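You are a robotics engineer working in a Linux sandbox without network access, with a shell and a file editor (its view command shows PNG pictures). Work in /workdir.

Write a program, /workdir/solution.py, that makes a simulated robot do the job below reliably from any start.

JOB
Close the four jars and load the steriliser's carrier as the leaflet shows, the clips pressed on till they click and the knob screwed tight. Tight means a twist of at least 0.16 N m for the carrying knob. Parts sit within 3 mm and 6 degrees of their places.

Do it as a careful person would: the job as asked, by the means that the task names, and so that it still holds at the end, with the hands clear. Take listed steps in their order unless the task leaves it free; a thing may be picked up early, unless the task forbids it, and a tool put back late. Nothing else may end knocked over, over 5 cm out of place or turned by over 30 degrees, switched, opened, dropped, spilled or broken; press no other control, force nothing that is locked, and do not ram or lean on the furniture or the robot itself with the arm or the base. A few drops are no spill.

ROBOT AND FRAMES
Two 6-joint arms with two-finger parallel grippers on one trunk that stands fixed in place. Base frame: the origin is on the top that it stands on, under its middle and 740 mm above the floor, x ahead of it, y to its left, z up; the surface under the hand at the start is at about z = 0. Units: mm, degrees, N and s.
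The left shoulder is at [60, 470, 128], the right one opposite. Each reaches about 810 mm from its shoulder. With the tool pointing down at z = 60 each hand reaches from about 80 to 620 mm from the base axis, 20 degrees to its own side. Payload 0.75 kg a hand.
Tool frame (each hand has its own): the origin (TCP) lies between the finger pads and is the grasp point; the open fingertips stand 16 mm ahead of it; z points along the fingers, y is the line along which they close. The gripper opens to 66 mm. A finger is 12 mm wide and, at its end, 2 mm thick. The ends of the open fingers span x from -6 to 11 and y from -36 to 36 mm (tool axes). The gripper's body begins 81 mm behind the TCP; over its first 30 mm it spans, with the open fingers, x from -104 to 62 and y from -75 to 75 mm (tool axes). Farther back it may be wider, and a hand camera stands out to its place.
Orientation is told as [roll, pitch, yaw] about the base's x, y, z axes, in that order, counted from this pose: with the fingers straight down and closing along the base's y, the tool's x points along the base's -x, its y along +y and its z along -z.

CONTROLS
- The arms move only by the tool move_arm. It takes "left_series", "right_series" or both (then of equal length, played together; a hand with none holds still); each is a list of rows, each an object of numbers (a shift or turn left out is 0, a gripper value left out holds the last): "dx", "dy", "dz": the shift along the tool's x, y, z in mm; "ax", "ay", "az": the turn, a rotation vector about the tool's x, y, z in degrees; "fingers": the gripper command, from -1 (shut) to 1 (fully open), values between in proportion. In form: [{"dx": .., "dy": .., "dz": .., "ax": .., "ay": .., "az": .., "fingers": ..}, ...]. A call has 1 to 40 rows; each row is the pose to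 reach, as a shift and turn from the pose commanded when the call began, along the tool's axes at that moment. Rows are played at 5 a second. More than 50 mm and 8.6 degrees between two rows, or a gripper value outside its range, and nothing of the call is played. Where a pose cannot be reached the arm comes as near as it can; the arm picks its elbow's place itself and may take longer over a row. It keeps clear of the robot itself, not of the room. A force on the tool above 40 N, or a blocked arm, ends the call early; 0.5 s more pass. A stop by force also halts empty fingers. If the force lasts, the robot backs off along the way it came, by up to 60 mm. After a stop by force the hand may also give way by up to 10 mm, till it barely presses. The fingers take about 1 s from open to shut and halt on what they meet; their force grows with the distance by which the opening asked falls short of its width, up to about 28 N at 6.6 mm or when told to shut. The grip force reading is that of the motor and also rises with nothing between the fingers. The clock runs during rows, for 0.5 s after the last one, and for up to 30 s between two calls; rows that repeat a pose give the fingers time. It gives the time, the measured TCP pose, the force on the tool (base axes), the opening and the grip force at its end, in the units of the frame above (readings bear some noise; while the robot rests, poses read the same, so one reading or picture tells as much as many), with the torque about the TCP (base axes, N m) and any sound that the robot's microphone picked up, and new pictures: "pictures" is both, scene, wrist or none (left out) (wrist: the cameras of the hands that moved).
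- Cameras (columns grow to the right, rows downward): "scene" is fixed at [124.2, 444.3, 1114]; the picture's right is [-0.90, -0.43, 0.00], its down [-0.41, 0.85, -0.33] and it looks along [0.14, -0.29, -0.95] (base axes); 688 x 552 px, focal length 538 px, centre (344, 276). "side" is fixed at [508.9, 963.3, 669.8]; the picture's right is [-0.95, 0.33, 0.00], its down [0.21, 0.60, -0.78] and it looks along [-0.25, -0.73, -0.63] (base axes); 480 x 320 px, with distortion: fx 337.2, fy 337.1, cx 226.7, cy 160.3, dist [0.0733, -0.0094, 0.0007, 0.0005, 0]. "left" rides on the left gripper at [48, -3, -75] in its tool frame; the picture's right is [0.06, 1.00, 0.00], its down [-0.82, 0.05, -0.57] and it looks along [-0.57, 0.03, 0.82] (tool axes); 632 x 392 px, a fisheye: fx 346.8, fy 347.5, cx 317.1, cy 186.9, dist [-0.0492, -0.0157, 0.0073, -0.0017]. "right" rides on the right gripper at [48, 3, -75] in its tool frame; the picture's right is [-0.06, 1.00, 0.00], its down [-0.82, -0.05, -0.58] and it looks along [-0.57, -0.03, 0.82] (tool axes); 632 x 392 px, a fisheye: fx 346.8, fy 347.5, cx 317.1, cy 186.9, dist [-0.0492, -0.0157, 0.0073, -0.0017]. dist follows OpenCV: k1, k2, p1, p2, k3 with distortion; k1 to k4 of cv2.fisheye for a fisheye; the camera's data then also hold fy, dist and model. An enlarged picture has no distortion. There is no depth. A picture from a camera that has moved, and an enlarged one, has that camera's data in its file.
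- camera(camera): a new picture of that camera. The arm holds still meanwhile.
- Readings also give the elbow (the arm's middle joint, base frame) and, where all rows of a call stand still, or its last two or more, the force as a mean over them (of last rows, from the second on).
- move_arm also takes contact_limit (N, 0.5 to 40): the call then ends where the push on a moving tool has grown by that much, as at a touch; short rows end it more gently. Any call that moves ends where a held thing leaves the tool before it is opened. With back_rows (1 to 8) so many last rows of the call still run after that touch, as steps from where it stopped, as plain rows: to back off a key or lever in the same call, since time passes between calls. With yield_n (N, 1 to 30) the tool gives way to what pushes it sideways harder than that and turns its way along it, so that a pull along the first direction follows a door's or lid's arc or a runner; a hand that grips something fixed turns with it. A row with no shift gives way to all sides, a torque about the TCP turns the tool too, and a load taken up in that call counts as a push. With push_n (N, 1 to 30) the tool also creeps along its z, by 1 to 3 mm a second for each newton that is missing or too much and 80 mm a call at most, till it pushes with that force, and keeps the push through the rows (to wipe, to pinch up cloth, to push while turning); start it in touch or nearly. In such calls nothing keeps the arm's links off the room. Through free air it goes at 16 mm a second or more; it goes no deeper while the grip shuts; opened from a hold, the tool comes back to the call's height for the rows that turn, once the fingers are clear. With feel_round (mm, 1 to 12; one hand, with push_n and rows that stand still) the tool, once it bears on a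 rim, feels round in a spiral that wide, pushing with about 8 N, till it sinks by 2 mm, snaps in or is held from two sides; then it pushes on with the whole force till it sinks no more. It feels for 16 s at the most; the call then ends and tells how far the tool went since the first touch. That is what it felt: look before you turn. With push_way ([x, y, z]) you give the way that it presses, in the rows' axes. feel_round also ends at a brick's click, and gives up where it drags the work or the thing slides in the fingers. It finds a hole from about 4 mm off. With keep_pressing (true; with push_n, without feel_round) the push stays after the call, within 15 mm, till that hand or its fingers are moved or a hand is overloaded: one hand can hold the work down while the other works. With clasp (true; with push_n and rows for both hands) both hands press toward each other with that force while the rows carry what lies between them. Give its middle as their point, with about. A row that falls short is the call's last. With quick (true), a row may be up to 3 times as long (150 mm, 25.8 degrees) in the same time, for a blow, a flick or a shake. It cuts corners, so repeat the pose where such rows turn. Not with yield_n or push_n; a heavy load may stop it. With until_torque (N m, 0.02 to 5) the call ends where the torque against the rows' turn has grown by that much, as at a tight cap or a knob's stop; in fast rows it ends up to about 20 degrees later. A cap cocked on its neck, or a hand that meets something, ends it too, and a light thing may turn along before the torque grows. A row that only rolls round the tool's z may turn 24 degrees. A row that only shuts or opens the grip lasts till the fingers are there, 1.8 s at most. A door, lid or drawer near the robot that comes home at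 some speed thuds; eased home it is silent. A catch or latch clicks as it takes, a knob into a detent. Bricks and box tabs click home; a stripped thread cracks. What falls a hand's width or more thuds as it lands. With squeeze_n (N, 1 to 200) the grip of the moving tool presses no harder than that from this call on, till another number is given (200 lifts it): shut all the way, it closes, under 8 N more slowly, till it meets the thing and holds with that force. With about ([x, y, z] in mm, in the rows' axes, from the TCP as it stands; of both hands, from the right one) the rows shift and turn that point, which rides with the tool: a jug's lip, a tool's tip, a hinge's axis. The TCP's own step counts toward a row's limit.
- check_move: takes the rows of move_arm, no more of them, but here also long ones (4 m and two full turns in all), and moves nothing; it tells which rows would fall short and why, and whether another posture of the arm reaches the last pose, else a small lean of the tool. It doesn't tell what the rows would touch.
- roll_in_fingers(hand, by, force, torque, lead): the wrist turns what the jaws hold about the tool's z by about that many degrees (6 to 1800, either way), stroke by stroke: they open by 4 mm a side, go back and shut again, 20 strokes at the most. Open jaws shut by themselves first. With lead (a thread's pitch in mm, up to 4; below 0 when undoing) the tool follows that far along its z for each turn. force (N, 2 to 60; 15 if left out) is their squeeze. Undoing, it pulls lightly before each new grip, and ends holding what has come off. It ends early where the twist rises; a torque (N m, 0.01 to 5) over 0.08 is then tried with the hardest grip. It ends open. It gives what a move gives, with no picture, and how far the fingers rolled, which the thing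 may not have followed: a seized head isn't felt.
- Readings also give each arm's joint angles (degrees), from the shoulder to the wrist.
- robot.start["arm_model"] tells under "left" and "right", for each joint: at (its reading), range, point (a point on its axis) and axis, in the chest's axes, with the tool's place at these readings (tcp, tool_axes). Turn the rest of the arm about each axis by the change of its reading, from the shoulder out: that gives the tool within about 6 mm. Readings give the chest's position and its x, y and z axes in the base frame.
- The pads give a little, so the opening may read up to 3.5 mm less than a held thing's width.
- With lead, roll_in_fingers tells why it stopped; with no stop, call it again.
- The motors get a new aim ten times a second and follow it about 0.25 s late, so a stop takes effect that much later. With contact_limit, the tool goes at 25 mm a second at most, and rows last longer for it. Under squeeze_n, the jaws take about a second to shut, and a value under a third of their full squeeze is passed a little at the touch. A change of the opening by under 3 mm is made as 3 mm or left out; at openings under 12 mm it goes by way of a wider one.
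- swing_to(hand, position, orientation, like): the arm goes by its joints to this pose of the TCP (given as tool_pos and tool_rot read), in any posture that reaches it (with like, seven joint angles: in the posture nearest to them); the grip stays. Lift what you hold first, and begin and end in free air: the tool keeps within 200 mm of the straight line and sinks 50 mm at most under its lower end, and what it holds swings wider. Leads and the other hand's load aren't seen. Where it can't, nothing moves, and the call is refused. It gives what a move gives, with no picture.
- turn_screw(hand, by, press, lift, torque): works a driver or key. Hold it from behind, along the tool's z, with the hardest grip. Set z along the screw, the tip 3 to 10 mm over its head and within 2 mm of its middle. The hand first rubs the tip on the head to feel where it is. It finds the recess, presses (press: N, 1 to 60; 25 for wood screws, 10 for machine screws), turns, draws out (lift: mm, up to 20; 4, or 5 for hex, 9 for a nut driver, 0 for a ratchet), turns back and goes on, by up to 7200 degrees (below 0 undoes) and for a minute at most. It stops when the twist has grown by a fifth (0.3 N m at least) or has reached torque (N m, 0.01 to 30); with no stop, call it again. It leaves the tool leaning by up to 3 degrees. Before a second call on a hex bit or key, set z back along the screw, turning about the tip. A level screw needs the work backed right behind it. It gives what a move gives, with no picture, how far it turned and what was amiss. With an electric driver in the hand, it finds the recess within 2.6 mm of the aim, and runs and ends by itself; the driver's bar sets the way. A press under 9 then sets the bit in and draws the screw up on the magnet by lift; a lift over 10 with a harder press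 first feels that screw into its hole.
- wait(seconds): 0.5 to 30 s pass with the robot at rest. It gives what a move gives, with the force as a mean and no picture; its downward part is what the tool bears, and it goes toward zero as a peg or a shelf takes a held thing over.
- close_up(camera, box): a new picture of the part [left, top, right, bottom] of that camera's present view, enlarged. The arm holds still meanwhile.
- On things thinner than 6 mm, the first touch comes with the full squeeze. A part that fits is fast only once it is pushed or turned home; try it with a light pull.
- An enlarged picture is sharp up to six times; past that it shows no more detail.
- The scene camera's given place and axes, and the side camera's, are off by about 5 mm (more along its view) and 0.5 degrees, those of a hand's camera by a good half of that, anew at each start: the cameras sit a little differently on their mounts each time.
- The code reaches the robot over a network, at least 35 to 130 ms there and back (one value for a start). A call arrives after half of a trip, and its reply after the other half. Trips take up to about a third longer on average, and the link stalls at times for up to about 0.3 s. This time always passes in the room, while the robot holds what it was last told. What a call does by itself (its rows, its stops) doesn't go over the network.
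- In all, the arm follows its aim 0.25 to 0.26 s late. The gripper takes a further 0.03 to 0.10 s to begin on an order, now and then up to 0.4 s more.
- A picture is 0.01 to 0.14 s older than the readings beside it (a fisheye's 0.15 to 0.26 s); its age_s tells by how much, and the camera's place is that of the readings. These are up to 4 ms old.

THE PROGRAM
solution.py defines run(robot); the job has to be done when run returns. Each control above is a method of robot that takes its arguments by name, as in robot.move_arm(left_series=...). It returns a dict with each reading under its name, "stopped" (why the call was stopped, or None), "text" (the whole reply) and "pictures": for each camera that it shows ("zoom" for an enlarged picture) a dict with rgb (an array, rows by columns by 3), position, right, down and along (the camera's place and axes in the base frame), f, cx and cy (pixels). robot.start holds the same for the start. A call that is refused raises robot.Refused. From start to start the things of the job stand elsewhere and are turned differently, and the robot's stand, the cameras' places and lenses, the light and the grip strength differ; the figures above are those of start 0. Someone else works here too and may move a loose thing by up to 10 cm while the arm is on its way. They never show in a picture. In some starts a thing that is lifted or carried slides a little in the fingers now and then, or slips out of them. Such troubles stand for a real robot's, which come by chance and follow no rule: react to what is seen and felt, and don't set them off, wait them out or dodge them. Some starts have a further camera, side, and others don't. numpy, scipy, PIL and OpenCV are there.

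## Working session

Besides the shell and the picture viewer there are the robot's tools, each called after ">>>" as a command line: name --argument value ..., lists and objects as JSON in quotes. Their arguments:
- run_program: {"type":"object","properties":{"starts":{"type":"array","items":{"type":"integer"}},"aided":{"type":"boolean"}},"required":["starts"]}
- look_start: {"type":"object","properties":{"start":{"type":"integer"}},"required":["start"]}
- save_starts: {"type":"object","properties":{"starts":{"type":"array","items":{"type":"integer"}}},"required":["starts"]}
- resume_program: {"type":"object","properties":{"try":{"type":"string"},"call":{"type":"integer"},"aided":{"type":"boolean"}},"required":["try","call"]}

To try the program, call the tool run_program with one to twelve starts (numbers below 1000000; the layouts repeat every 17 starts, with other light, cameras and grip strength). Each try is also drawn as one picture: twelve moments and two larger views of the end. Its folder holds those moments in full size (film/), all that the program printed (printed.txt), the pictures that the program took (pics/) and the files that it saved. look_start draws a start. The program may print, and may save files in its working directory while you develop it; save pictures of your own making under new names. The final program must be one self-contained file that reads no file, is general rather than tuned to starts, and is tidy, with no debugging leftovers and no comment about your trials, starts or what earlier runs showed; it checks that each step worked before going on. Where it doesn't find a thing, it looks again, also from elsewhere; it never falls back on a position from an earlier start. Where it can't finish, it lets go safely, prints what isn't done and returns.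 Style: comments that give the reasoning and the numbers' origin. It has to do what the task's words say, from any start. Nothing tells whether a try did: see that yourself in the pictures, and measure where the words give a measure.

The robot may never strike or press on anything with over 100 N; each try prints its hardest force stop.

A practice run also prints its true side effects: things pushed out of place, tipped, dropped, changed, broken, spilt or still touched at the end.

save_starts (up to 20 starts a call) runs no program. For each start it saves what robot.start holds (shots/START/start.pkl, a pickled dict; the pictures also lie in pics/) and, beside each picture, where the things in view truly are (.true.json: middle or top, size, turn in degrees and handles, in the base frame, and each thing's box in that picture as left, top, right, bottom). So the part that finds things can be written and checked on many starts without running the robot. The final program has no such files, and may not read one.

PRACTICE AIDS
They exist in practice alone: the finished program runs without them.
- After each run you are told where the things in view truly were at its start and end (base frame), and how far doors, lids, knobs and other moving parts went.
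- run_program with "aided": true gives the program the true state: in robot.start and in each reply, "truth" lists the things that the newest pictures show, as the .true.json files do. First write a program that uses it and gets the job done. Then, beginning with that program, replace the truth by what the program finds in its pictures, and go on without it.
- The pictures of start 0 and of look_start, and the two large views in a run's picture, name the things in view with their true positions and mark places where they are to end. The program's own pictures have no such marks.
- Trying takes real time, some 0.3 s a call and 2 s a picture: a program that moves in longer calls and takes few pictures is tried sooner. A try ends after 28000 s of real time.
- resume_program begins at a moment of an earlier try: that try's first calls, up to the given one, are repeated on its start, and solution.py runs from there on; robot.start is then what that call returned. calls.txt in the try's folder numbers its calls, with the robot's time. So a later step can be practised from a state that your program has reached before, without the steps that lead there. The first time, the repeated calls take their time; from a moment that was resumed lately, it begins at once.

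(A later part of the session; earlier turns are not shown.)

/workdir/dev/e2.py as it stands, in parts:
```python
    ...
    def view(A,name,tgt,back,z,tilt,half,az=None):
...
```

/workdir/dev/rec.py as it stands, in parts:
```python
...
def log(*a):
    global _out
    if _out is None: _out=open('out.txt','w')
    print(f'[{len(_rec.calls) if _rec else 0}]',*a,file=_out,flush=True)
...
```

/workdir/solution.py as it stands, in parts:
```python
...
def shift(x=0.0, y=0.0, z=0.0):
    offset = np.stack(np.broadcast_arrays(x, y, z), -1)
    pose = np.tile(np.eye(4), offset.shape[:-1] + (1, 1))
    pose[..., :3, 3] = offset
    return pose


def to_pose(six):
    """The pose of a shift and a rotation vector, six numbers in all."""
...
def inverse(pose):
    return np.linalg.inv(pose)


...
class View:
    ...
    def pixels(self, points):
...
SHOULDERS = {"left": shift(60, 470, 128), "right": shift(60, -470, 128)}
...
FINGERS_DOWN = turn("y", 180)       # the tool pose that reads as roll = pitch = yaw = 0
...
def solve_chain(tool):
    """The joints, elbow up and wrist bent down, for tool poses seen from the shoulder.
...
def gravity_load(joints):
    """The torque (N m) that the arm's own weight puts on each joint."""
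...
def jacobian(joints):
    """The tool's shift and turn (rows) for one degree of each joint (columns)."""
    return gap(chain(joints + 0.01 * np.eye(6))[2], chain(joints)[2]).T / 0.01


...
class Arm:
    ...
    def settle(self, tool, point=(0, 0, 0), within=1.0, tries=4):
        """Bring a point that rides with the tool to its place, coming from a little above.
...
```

```bash
cd /workdir
cat > dev/lib.py <<'E'
import pickle,glob,sys,time,os
from PIL import Image
exec(''.join(open(f).read() for f in sorted(glob.glob('/workdir/src/[a-z]_*.py'))))
np.set_printoptions(suppress=True,precision=2,linewidth=220)
def load(d): return pickle.load(open(d+'/rec.pkl','rb'))
def rpy(p,r):
    T=shift(*p);T[:3,:3]=Rotation.from_euler('xyz',r,degrees=True).as_matrix();return T@FINGERS_DOWN
def dots(view,P,im=None,sc=1,col=(255,0,0),r=1):
    if im is None: im=cv2.resize(view.rgb,None,fx=sc,fy=sc,interpolation=cv2.INTER_CUBIC)
    sc=im.shape[1]/view.rgb.shape[1]
    for u in view.pixels(P):
        if np.all(np.abs(u)<5000): cv2.circle(im,(int((u[0]+.5)*sc*8-4),int((u[1]+.5)*sc*8-4)),int(8*r),col,-1,cv2.LINE_AA,3)
    return im
def sheet(ims,f,cols,w=None):
    if w: ims=[cv2.resize(i,(w,int(i.shape[0]*w/i.shape[1])),interpolation=cv2.INTER_AREA) for i in ims]
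    H=max(i.shape[0] for i in ims);W=max(i.shape[1] for i in ims);o=np.zeros((H*((len(ims)-1)//cols+1),W*cols,3),np.uint8)
    for k,i in enumerate(ims): o[k//cols*H:k//cols*H+i.shape[0],k%cols*W:k%cols*W+i.shape[1]]=i if i.ndim==3 else i[...,None]
    Image.fromarray(o).save(f)
E
cat > dev/t10.py <<'E'
exec(open('/workdir/dev/lib.py').read())
for d in sorted(glob.glob('runs/013_*'))[:6]:
    st,calls,S=load(d)
    for side in('left','right'):
        rows=[];sh=inverse(SHOULDERS[side]);sg=np.zeros(6)
        for i,(n,k,r) in enumerate(calls):
            if n=='swing_to' and k['hand']==side: cmd=rpy(k['position'],k['orientation'])
            elif n=='move_arm' and side+'_series' in k:
                P=cmd@to_pose([[0]*6]+[[w[x] for x in('dx','dy','dz','ax','ay','az')] for w in k[side+'_series']]);cmd=P[-1];A=solve_chain(sh@P)
                extra=[l for l in r['text'].split('\n') if not l.startswith(('left','right','chest','t:'))]
                if extra: print(i,extra)
                if np.abs(A[-1]-A[-2]).max()>1e-3: continue
                q=solve_chain(sh@rpy(r[side+'_tool_pos'],r[side+'_tool_rot']));dd=A[-1]-A[max(0,len(A)-4)]
                rows.append(np.r_[A[-1]-q,np.sign(A[-2]-A[-3])*(np.abs(dd)>.25),gravity_load(q),q,i])
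        R=np.array(rows);o=[];res=np.zeros((len(R),6))
        for j in range(6):
            m=R[:,6+j]!=0;g=R[:,12+j];s=R[:,6+j];X=np.c_[g,s,s*np.abs(g),0*g+1][:,[[1],[0,1,2,3],[0,1,2,3],[0,1],[0,1],[1]][j]]
            c=np.linalg.lstsq(X[m],R[m,j],rcond=None)[0];res[:,j]=(R[:,j]-X@c)*m;o.append(c)
        e=np.array([jacobian(q)@x for q,x in zip(R[:,18:24],res)])
        print(d[-2:],side[0],*o,'tcp',e.std(0)[:3])
        if d[-2:]=='20' and side=='left': print(np.c_[R[:,-1],R[:,6:12],R[:,:6],e[:,:3]])
E
python3 dev/t10.py | sed 's/  */ /g'
```

```text
18 l [0.19] [-0.12 0.17 0.06 -0.05] [ 0.81 5.43 -1.13 -3.85] [-0.09 0.13] [-0.04 0.19] [0.11] tcp [0.36 0.48 0.68]
18 r [0.1] [-0.12 -0.11 0.1 0.26] [ 0.35 -0.86 0.26 -2.47] [-0.64 0.04] [-0.5 0.08] [0.17] tcp [0.64 0.45 1.02]
19 l [0.27] [-0.06 0.99 -0.03 -0.48] [ -0.79 -12.81 2.58 3.4 ] [-0.57 0.22] [-0.36 0.07] [0.13] tcp [0.86 0.53 1.63]
19 r [0.16] [-0.06 0.52 0.01 -0.44] [-0.85 -6.02 1.31 3.33] [-0.52 0.12] [-0.71 0.03] [0.13] tcp [0.78 0.63 1.24]
20 l [0.12] [-0.08 0.1 0.08 -0.24] [-0.36 -0.82 0.27 1.27] [-0.4 0.2] [-0.26 0.18] [-0.07] tcp [0.38 0.5 0.91]
[[ 2. 1. 0. 0. 0. 0. -0. 0.2 -0.02 -0.66 -0. -0.23 0.1 -0.19 -0.13 0. ]
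 [17. -1. 0. -0. -0. -0. -0. -0.19 0.08 -0.79 0. -0.17 -0.01 -0.21 -0.03 0. ]
 [19. -0. 1. -1. 1. -1. -1. 0.01 -0.13 -1.06 0.27 -0.13 0.04 -0.32 0.26 -0.38]
 [21. 0. -1. 1. 1. -1. 1. -0.18 -2.03 0.57 -0.2 -0.6 0.21 0.03 -0.47 -2.63]
 [22. -1. -1. 1. 1. -1. 1. -0.1 -2.03 0.07 -0.16 -0.28 0.19 0.29 -0.18 -0.12]
 [23. -0. -1. 1. 1. -1. 1. -0.02 -1.99 -0.39 0.1 0.14 0.01 0.16 0.4 1.26]
 [24. -0. -1. 1. 1. -1. 1. -0.02 -2.07 -0.19 0.13 -0.29 -0.12 0.98 0.13 0.73]
 [26. -0. -1. 1. -0. -1. 1. -0.08 -1.15 0.25 -0.42 -0.31 0.24 -0.61 0.39 -0.7 ]
 [28. -1. 1. -1. 1. 1. 1. -0.2 -0.15 -1.14 0.46 0.43 0.39 -0.18 -0.34 1.85]
 [30. -1. -1. 1. 1. -1. 1. -0.07 -0.94 -0.06 0.56 -0.08 0.01 0.37 -0.5 -0.1 ]
 [31. -0. 1. 1. 1. -1. -1. 0. -0.23 -0.04 0.33 0.05 0.08 -0.05 0.54 0.55]
 [32. -0. 1. 1. 1. -1. -1. -0.01 -0. -0.02 0.59 -0.02 -0.07 0.21 -0.24 -0.08]
 [33. -0. 1. 1. 1. -1. -1. -0.05 -0.17 0.01 0.6 -0.01 -0. 0.27 0.11 0.66]
 [36. -0. -1. -1. 0. 1. 0. -0.07 -1.19 -0.46 0.3 0.21 0.27 0.1 1.28 -1.26]
 [39. 0. -1. 1. 1. -1. 1. 0.02 -2.06 0.17 0. -0.19 0.18 -0.23 -0.19 -0.18]
 [42. -1. -1. 1. 1. -1. 1. -0.28 -0.68 -0.03 0.54 0.08 -0.38 0.05 0.34 -0.42]
 [43. -0. 0. 1. 0. -1. -1. -0.23 -0.07 0.01 -0.07 -0.07 -0.17 0.33 0.63 -0.56]
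 [44. -0. 0. 1. 0. -1. -1. 0.11 -0.1 -0.17 -0.23 -0.22 0.49 0.17 -0.4 1.02]
 [45. -0. 0. 1. 0. -1. -1. 0.25 -0.31 -0.05 -0.83 -0.57 1.25 -0.68 -0.91 0.45]
 [47. 0. 1. 1. -1. -1. 1. -0.14 -0.17 -0.07 0.12 -0.23 -0.29 0.15 0.72 -0.17]
 [51. 1. 0. 0. 0. 0. -0. -0.21 -0.01 -0.95 0.05 0.18 -0.25 0.77 0.55 0. ]]
20 r [0.16] [-0.21 0.85 -0.01 0.78] [-1.72 0.54 -0.05 8.34] [-0.34 0.15] [-0.34 0.12] [0.19] tcp [0.62 0.52 1.3 ]
22 l [0.21] [-0.09 0.24 0.07 -0.17] [-1.99 -7.38 1.7 8.66] [-0.48 0.14] [-0.11 0.14] [0.16] tcp [0.51 0.39 0.83]
22 r [0.17] [-0.04 0.02 0.07 -0.6 ] [ 1.42 4.83 -0.83 -8.14] [-0.35 0.08] [0.32 0.29] [0.1] tcp [0.61 0.66 1.69]
23 l [0.14] [-0.08 0.03 0.08 -0.25] [ 11.93 59.64 -12.07 -58.97] [-0.52 0.14] [-0.11 0.22] [0.11] tcp [0.53 0.43 0.77]
23 r [0.15] [-0.13 -0.31 0.12 0.07] [-0.52 -0.51 0.17 2.08] [-0.42 0.13] [0.3 0.22] [0.19] tcp [0.55 0.51 1.23]
24 l [0.14] [-0.05 0.47 0.02 -0.48] [ 0.41 0.61 -0.05 -2.58] [-0.91 0.08] [-0.24 0.12] [0.18] tcp [0.44 0.58 1.43]
24 r [0.18] [ 0.05 -0.01 0.1 -1.48] [ 0.39 3.69 -0.6 -2.7 ] [-0.32 0.1 ] [0.11 0.28] [0.22] tcp [0.41 0.6 1.23]
```

```bash
cd /workdir; ls; wc -l src/* dev/*; du -sh runs
```

```text
dev
mont.py
pics
runs
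shots
solution.py
src
start0
  104 src/a_geometry.py
   88 src/b_camera.py
  254 src/c_arm.py
  118 src/d_room.py
   18 dev/e1.py
   34 dev/e2.py
   32 dev/e3.py
   44 dev/e4.py
   18 dev/e5.py
   18 dev/lib.py
   38 dev/rec.py
    4 dev/t1.py
   21 dev/t10.py
   68 dev/t2.py
   21 dev/t3.py
   31 dev/t4.py
   12 dev/t5.py
   49 dev/t6.py
   10 dev/t7.py
   20 dev/t8.py
   10 dev/t9.py
  107 dev/xbase.py
   34 dev/xedge.py
 1153 total
815M	runs
```

```bash
cd /workdir; cat src/a_geometry.py src/b_camera.py src/c_arm.py
```

```text
"""Close four preserving jars and load the steriliser's carrier.

Units are mm, degrees and N. A pose is a 4 x 4 matrix; most helpers also take stacks of poses.
The world frame is the robot's base frame, with z = 0 on the table.
"""
import copy
import itertools

import cv2
import numpy as np
from scipy import ndimage
from scipy.spatial.transform import Rotation


class Trouble(Exception):
    """A step did not go as planned; the caller looks again and retries."""


# ---------------------------------------------------------------------------------------------
# Geometry
# ---------------------------------------------------------------------------------------------

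def turn(axis, angle):
    """The pose that turns about the axis 'x', 'y' or 'z'."""
    angle = np.radians(angle)
    i, j = {"x": (1, 2), "y": (2, 0), "z": (0, 1)}[axis]
    pose = np.tile(np.eye(4), np.shape(angle) + (1, 1))
    pose[..., i, i] = pose[..., j, j] = np.cos(angle)
    pose[..., j, i] = np.sin(angle)
    pose[..., i, j] = -np.sin(angle)
    return pose


def shift(x=0.0, y=0.0, z=0.0):
    offset = np.stack(np.broadcast_arrays(x, y, z), -1)
    pose = np.tile(np.eye(4), offset.shape[:-1] + (1, 1))
    pose[..., :3, 3] = offset
    return pose


def to_pose(six):
    """The pose of a shift and a rotation vector, six numbers in all."""
    six = np.asarray(six, float)
    pose = shift(six[..., 0], six[..., 1], six[..., 2])
    turns = Rotation.from_rotvec(np.radians(six[..., 3:]).reshape(-1, 3)).as_matrix()
    pose[..., :3, :3] = turns.reshape(six.shape[:-1] + (3, 3))
    return pose


def to_six(pose):
    turns = Rotation.from_matrix(pose[..., :3, :3].reshape(-1, 3, 3)).as_rotvec(degrees=True)
    return np.concatenate([pose[..., :3, 3], turns.reshape(pose.shape[:-2] + (3,))], -1)


def inverse(pose):
    return np.linalg.inv(pose)


def apply(pose, points):
    """Points (n x 3) carried by a pose, or by each pose of a stack."""
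    return np.asarray(points, float) @ np.swapaxes(pose[..., :3, :3], -1, -2) + pose[..., None, :3, 3]


def nudge(pose, six):
    """The pose shifted along, and turned in place about, the axes of its parent frame."""
    step = to_pose(six)
    moved = step @ pose
    moved[..., :3, 3] = pose[..., :3, 3] + step[..., :3, 3]
    return moved


def gap(pose, start):
    """The six numbers with which nudge() takes start to pose."""
    step = pose @ inverse(start)
    step[..., :3, 3] = pose[..., :3, 3] - start[..., :3, 3]
    return to_six(step)


def length(vectors):
    return np.linalg.norm(vectors, axis=-1)


def unit(vectors):
    return vectors / (length(vectors)[..., None] + 1e-12)


def wrap(angle, period=360.0):
    return (angle + period / 2) % period - period / 2


def bearing(vector):
    return np.degrees(np.arctan2(vector[..., 1], vector[..., 0]))


def lean(pose):
    """The angle between a pose's z axis and the vertical."""
    return np.degrees(np.arccos(np.clip(pose[..., 2, 2], -1, 1)))


def grid(*axes):
    """All combinations of the given values, one in each row."""
    return np.stack(np.meshgrid(*axes, indexing="ij"), -1).reshape(-1, len(axes)).astype(float)


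# ---------------------------------------------------------------------------------------------
# Cameras
# ---------------------------------------------------------------------------------------------

class View:
    """One picture with its lens and its pose (x right, y down, z along the view)."""

    def __init__(self, picture):
        self.rgb = np.ascontiguousarray(picture["rgb"])
        self.pose = shift(*picture["position"])
        axes = np.transpose([picture["right"], picture["down"], picture["along"]])
        self.pose[:3, :3] = Rotation.from_matrix(axes).as_matrix()
        self.focal = np.array([picture["f"], picture.get("fy", picture["f"])], float)
        self.centre = np.array([picture["cx"], picture["cy"]], float)
        self.fisheye = picture["dist"] if picture.get("model") == "fisheye" else None
        self.hidden = np.zeros(self.rgb.shape[:2], bool)    # pixels that show the robot itself

    @property
    def eye(self):
        return self.pose[:3, 3]

    @property
    def size(self):
        return np.array(self.rgb.shape[1::-1])

    def at(self, pose):
        """The same picture, taken to have been shot from another pose."""
        other = copy.copy(self)
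        other.pose = pose
        return other

    def bend(self, angle):
        """The fisheye's radius, in focal lengths, for a ray at this angle (radians)."""
        return angle * np.polyval([*self.fisheye[::-1], 1.0], angle * angle)

    def pixels(self, points):
        local = (np.asarray(points, float) - self.eye) @ self.pose[:3, :3]
        if self.fisheye is None:
            flat = local[..., :2] / np.maximum(local[..., 2:], 1e-3)
        else:
            # The lens polynomial holds only a little beyond the picture's corners (1.15 rad).
            angle = np.arctan2(length(local[..., :2]), local[..., 2])
            radius = np.where(angle < 1.3, self.bend(angle), angle)
            flat = unit(local[..., :2]) * radius[..., None]
        return flat * self.focal + self.centre

    def rays(self, pixels):
        flat = (np.asarray(pixels, float) - self.centre) / self.focal
        if self.fisheye is not None:
            radius = angle = length(flat)[..., None] + 1e-9
            for _ in range(8):
                angle = angle * radius / self.bend(angle)
            flat = unit(flat) * np.tan(angle)
        return unit(np.concatenate([flat, np.ones_like(flat[..., :1])], -1)) @ self.pose[:3, :3].T

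    def on_level(self, pixels, height):
        """Where the rays of these pixels meet the level plane at this height."""
        rays = self.rays(pixels)
        return self.eye + rays * (height - self.eye[2]) / np.minimum(rays[..., 2:], -1e-3)

    def shows(self, pixels, border=3):
        """Which pixels lie in the picture and not on the robot."""
        inside = np.all((pixels >= border) & (pixels < self.size - 1 - border), -1)
        return inside & ~self.sample(self.hidden, pixels)

    def sample(self, image, pixels):
        cells = np.clip(np.rint(pixels), 0, self.size - 1).astype(int)
        return image[cells[..., 1], cells[..., 0]]

    def hide(self, points, margin):
        """Mark the convex hull of these points, widened by margin pixels, as robot."""
        hull = cv2.convexHull(np.clip(self.pixels(points), -2e4, 2e4).astype(np.int32))
        mask = self.hidden.astype(np.uint8)
        cv2.fillConvexPoly(mask, hull, 1)
        cv2.polylines(mask, [hull], True, 1, max(1, int(2 * margin)))
        self.hidden = mask > 0

    def box_round(self, points, margin, aspect):
        """A close-up box of this width-to-height ratio that holds the points, as far as it can."""
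        pixels = np.clip(self.pixels(points), 0, self.size)
        low, high = pixels.min(0) - margin, pixels.max(0) + margin
        # Enlarging more than six times shows no more detail.
        width = max(high[0] - low[0], (high[1] - low[1]) * aspect, self.size[0] / 6)
        span = np.minimum([width, width / aspect], self.size)
        low = np.clip((low + high - span) / 2, 0, self.size - span)
        return [int(v) for v in (*low, *(low + span))]


# ---------------------------------------------------------------------------------------------
# Arms
# ---------------------------------------------------------------------------------------------

# Link lengths and joint ranges as robot.start["arm_model"] gives them. Joints are counted here so
# that both arms share one chain; MIRROR turns them into the left arm's readings.
SHOULDERS = {"left": shift(60, 470, 128), "right": shift(60, -470, 128)}
MIRROR = {"left": np.array([-1, 1, 1, -1, 1, -1]), "right": np.ones(6)}
ELBOW_OFFSET, UPPER_ARM, FOREARM, HAND_LENGTH = 59.55, 300.0, 300.0, 200.0
FINGERS_DOWN = turn("y", 180)       # the tool pose that reads as roll = pitch = yaw = 0
FULL_OPENING = 66.0

# The joints are kept some degrees inside their ranges, which leaves room for the lead of the aim.
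# The elbow is also kept from stretching out and the wrist from straightening, where a small move
# of the tool takes a large one of the joints.
JOINT_LOW = np.array([-165, -95, 26, -160, 14, -166])
JOINT_HIGH = np.array([165, 64, 168, 160, 120, 166])

# Rough link masses (kg). They only give the shape of the gravity load; its effect is learnt.
UPPER_ARM_MASS, FOREARM_MASS, HAND_MASS = 0.8, 0.95, 1.1


def chain(joints):
    """The poses of the upper arm, forearm and tool, seen from the shoulder."""
    q = np.moveaxis(np.asarray(joints, float), -1, 0)
    upper = turn("z", q[0]) @ turn("y", q[1])
    fore = upper @ shift(ELBOW_OFFSET, 0, UPPER_ARM) @ turn("y", q[2] - 90)
    wrist = fore @ shift(FOREARM) @ turn("x", q[3]) @ turn("y", q[4]) @ turn("x", q[5])
    return upper, fore, wrist @ shift(HAND_LENGTH) @ turn("y", 90)


def solve_chain(tool):
    """The joints, elbow up and wrist bent down, for tool poses seen from the shoulder.

    Out of reach the elbow comes out straight, which JOINT_LOW rules out.
    """
    wrist = tool[..., :3, 3] - HAND_LENGTH * tool[..., :3, 2]
    upper = np.hypot(ELBOW_OFFSET, UPPER_ARM)
    crank = np.arctan2(ELBOW_OFFSET, UPPER_ARM)
    bend = np.arccos(np.clip((length(wrist) ** 2 - upper ** 2 - FOREARM ** 2) / (2 * upper * FOREARM), -1, 1))
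    rise = (np.arctan2(length(wrist[..., :2]), wrist[..., 2])
            - np.arctan2(FOREARM * np.sin(bend), upper + FOREARM * np.cos(bend)))
    waist, shoulder, elbow = bearing(wrist), np.degrees(rise - crank), np.degrees(bend + crank)
    rest = turn("y", 90 - shoulder - elbow) @ turn("z", -waist) @ tool @ turn("y", -90)
    hand = np.degrees([np.arctan2(rest[..., 1, 0], -rest[..., 2, 0]),
                       np.arccos(np.clip(rest[..., 0, 0], -1, 1)),
                       np.arctan2(rest[..., 0, 1], rest[..., 0, 2])])
    return np.stack([waist, shoulder, elbow, *hand], -1)


def gravity_load(joints):
    """The torque (N m) that the arm's own weight puts on each joint."""
    upper, fore, tool = chain(joints)
    elbow, wrist = fore[..., :3, 3], tool[..., :3, 3] - HAND_LENGTH * tool[..., :3, 2]
    hand = wrist + 0.42 * HAND_LENGTH * tool[..., :3, 2]
    forearm = 0.4 * elbow + 0.6 * wrist
    on_wrist = HAND_MASS * (hand - wrist)
    on_elbow = HAND_MASS * (hand - elbow) + FOREARM_MASS * (forearm - elbow)
    on_shoulder = HAND_MASS * hand + FOREARM_MASS * forearm + UPPER_ARM_MASS * 0.7 * elbow
    pitch_axis = (fore @ turn("x", np.asarray(joints)[..., 3]))[..., :3, 1]
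    levers = [(on_shoulder, upper[..., :3, 1]), (on_elbow, upper[..., :3, 1]),
              (on_wrist, fore[..., :3, 0]), (on_wrist, pitch_axis)]
    loads = [np.sum(np.cross(lever, [0, 0, -9.81e-3]) * axis, -1) for lever, axis in levers]
    return np.stack([0 * loads[0], *loads, 0 * loads[0]], -1)


def jacobian(joints):
    """The tool's shift and turn (rows) for one degree of each joint (columns)."""
    return gap(chain(joints + 0.01 * np.eye(6))[2], chain(joints)[2]).T / 0.01


def resample(path, pace, gentle=False):
    """A path of joints in even steps of the tool, with short ones at its ends if gentle."""
    tools = chain(path)[2]
    steps = gap(tools[1:], tools[:-1])
    # A row may be 50 mm or 8.6 degrees long, so a degree counts for 5.8 mm.
    way = np.cumsum([0, *np.maximum(length(steps[:, :3]), 5.8 * length(steps[:, 3:])) + 1e-6])
    ends = [0.2, 0.55] if gentle and way[-1] > 3 * pace else []
    marks = np.cumsum([0, *ends, *np.ones(int(way[-1] / pace - 2 * sum(ends)) + 1), *ends[::-1]])
    return np.transpose([np.interp(marks / marks[-1], way / way[-1], joint) for joint in path.T])


class Lead:
    """How far each joint's aim must lie beyond the place where the joint is to come to rest.

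    A soft joint hangs under its load and stops short by its friction, which grows with the load
    and depends on the side that it comes from. A Kalman filter learns these three parts, and a
    fourth that holds only nearby, from every free move.
    """

    # Repeated moves to one aim scatter by this much at the tool (mm and degrees).
    SCATTER = np.array([0.5, 0.5, 0.8, 0.15, 0.17, 0.13])

    def __init__(self):
        # First guesses, from stepping each joint to and fro.
        self.weights = grid([0], [0.15] * 6, [0], [0])
        self.weights[1:3] = [-0.1, 0.3, 0.04, 0], [-0.08, 0.15, 0.04, 0]
        self.doubt = np.diag(np.tile([0.08, 0.12, 0.04, 0.1], 6) ** 2)

    @staticmethod
    def terms(joints, sides):
        load = gravity_load(joints)
        return np.stack([load, sides, sides * np.abs(load), np.ones_like(load)], -1)

    def expect(self, joints, sides):
        return np.sum(self.terms(joints, sides) * self.weights, -1)

    def learn(self, joints, sides, lead, travel):
        drift = min(0.01 + 0.003 * travel, 0.08)
        self.doubt += np.diag(np.tile([0, drift / 5, 0, drift], 6) ** 2)
        moved = sides != 0
        terms = (np.eye(6)[:, :, None] * self.terms(joints, sides)).reshape(6, 24)[moved]
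        scatter = (np.linalg.pinv(jacobian(joints)) * self.SCATTER)[moved]
        noise = scatter @ scatter.T + 0.03 ** 2 * np.eye(len(scatter))
        gain = self.doubt @ terms.T @ np.linalg.inv(terms @ self.doubt @ terms.T + noise)
        self.weights += (gain @ (lead[moved] - terms @ self.weights.ravel())).reshape(6, 4)
        self.doubt -= gain @ terms @ self.doubt


class Arm:
    """One arm with its hand camera. Joints are always those that the motors read."""

    # The readings' error, found by calibration: an offset and a flex under load (degrees per N m)
    # for each joint, then shift and turn of the shoulder and of the camera on the hand.
    OFFSET, FLEX, BASE, MOUNT = slice(0, 6), slice(6, 12), slice(12, 18), slice(18, 24)

    def __init__(self, robot, side):
        self.robot, self.side = robot, side
        self.lens = View(robot.start["pictures"][side])
        self.mount = inverse(self.read_pose(robot.start)) @ self.lens.pose
        self.errors = np.zeros(24)
        self.lead = Lead()
        self.aim = None         # the commanded joints; None while they are not known
        self.take(robot.start)

    # ----- where the arm is

    def read_pose(self, reply):
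        pose = shift(*reply[self.side + "_tool_pos"])
        pose[:3, :3] = Rotation.from_euler("xyz", reply[self.side + "_tool_rot"], degrees=True).as_matrix()
        return pose @ FINGERS_DOWN

    def read_joints(self, pose):
        return solve_chain(inverse(SHOULDERS[self.side]) @ pose)

    def take(self, reply):
        self.reply = reply
        self.joints = self.read_joints(self.read_pose(reply))
        self.opening = reply[self.side + "_grip_width"]

    def links(self, joints, errors=None):
        """The true poses of the upper arm, forearm and tool for these joint readings."""
        errors = self.errors if errors is None else errors
        true = joints + errors[..., self.OFFSET] + errors[..., self.FLEX] * gravity_load(joints)
        base = SHOULDERS[self.side] @ to_pose(errors[..., self.BASE])
        return [base @ link for link in chain(true)]

    def tool(self, joints=None):
        return self.links(self.joints if joints is None else joints)[2]

    def camera(self, joints, errors=None):
        errors = self.errors if errors is None else errors
        return self.links(joints, errors)[2] @ nudge(self.mount, errors[..., self.MOUNT])

    def solve(self, tool):
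        """The joint readings at which the tool truly has this pose."""
        base = SHOULDERS[self.side] @ to_pose(self.errors[self.BASE])
        joints = solve_chain(inverse(base) @ tool) - self.errors[self.OFFSET]
        return joints - self.errors[self.FLEX] * gravity_load(joints)

    @staticmethod
    def allows(joints):
        return np.all((joints >= JOINT_LOW) & (joints <= JOINT_HIGH), -1)

    # ----- moving

    def anchor(self):
        """Make the commanded pose known: rows are relative to it, and a stop changes it."""
        self.aim = self.joints + self.lead.expect(self.joints, np.zeros(6))
        pose = SHOULDERS[self.side] @ chain(self.aim)[2]
        angles = Rotation.from_matrix((pose @ FINGERS_DOWN)[:3, :3]).as_euler("xyz", degrees=True)
        like = np.insert(self.aim * MIRROR[self.side], 2, 0.0)
        self.take(self.robot.swing_to(hand=self.side, position=pose[:3, 3].tolist(),
                                      orientation=angles.tolist(), like=like.tolist()))

    def send(self, aims, fingers=None, **options):
        """Play one row for each aim. Tells why the robot stopped early, if it did."""
        tools = chain(np.vstack([self.aim, aims]))[2]
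        rows = [dict(zip(("dx", "dy", "dz", "ax", "ay", "az"), row.tolist()))
                for row in to_six(inverse(tools[0]) @ tools[1:])]
        if fingers is not None:
            rows = [dict(row, fingers=fingers) for row in rows]
        self.take(self.robot.move_arm(**{self.side + "_series": rows}, **options))
        self.aim = None if self.reply["stopped"] else aims[-1]
        return self.reply["stopped"]

    def follow(self, path, pace=40.0, learn=True, **options):
        """Run along a path of joints, at about pace mm a row, with each joint's lead added."""
        if self.aim is None:
            self.anchor()
        path = resample(np.vstack([self.joints, path]), pace, gentle=True)
        sides = np.zeros_like(path)
        for i in range(1, len(path)):
            # A joint that has next to no way left is not worth turning back.
            needed = np.abs(path[i - 1:] - path[i - 1]).max(0) > 0.05
            sides[i] = np.where(needed, np.sign(path[i] - path[i - 1]), sides[i - 1])
        aims = np.vstack([self.aim, (path + self.lead.expect(path, sides))[1:]])
        # Where a joint turns back its lead jumps, which can make a row too long.
        aims = np.vstack([resample(aims[i:i + 2], 47)[1:] for i in range(len(aims) - 1)] + [aims[-1]])
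        # Calls are short enough for their turn to stay under half a circle.
        for part in np.array_split(aims, (len(aims) - 1) // 22 + 1):
            if self.send(part, **options):
                return self.reply["stopped"]
        if learn:
            # Only a joint that has come a fair way from one side shows its friction.
            sides = sides[-1] * (np.abs(path[-4:] - path[-1]).max(0) > 0.25)
            self.lead.learn(self.joints, sides, self.aim - self.joints, np.abs(path[-1] - path[0]).sum())
        return None

    def go(self, path, pace=40.0):
        """Follow a path through free air."""
        stopped = self.follow(path, pace)
        if stopped:
            raise Trouble(f"the {self.side} arm was stopped: {stopped}")

    def line(self, tool):
        """The joints along the straight line from the tool's present pose to this one."""
        start = self.tool()
        return self.solve(nudge(start, np.linspace(0, 1, 9)[1:, None] * gap(tool, start)))

    def settle(self, tool, point=(0, 0, 0), within=1.0, tries=4):
        """Bring a point that rides with the tool to its place, coming from a little above.

        Tiny corrections are lost in the joints' friction, so each try backs every joint off by
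        half a degree or more and comes in afresh, with the lead learnt from the try before.
        """
        goal = self.solve(tool)
        back = self.solve(nudge(tool, [0, 0, 7, 0, 0, 0])) - goal
        back[[0, 3]] = 0.4, -0.6    # waist and forearm roll, in the senses that cancel at the tool
        back = np.copysign(np.maximum(np.abs(back), 0.4), back)
        for _ in range(tries):
            self.go([goal + back, goal], pace=6)
            miss = (apply(self.tool(), [point]) - apply(tool, [point]))[0]
            if length(miss * [1, 1, 0.6]) < within:
                break
        return miss

    def set_fingers(self, opening, squeeze=None):
        if self.aim is None:
            self.anchor()
        options = {} if squeeze is None else {"squeeze_n": squeeze}
        self.send(np.tile(self.aim, (3, 1)), float(np.clip(2 * opening / FULL_OPENING - 1, -1, 1)), **options)
```

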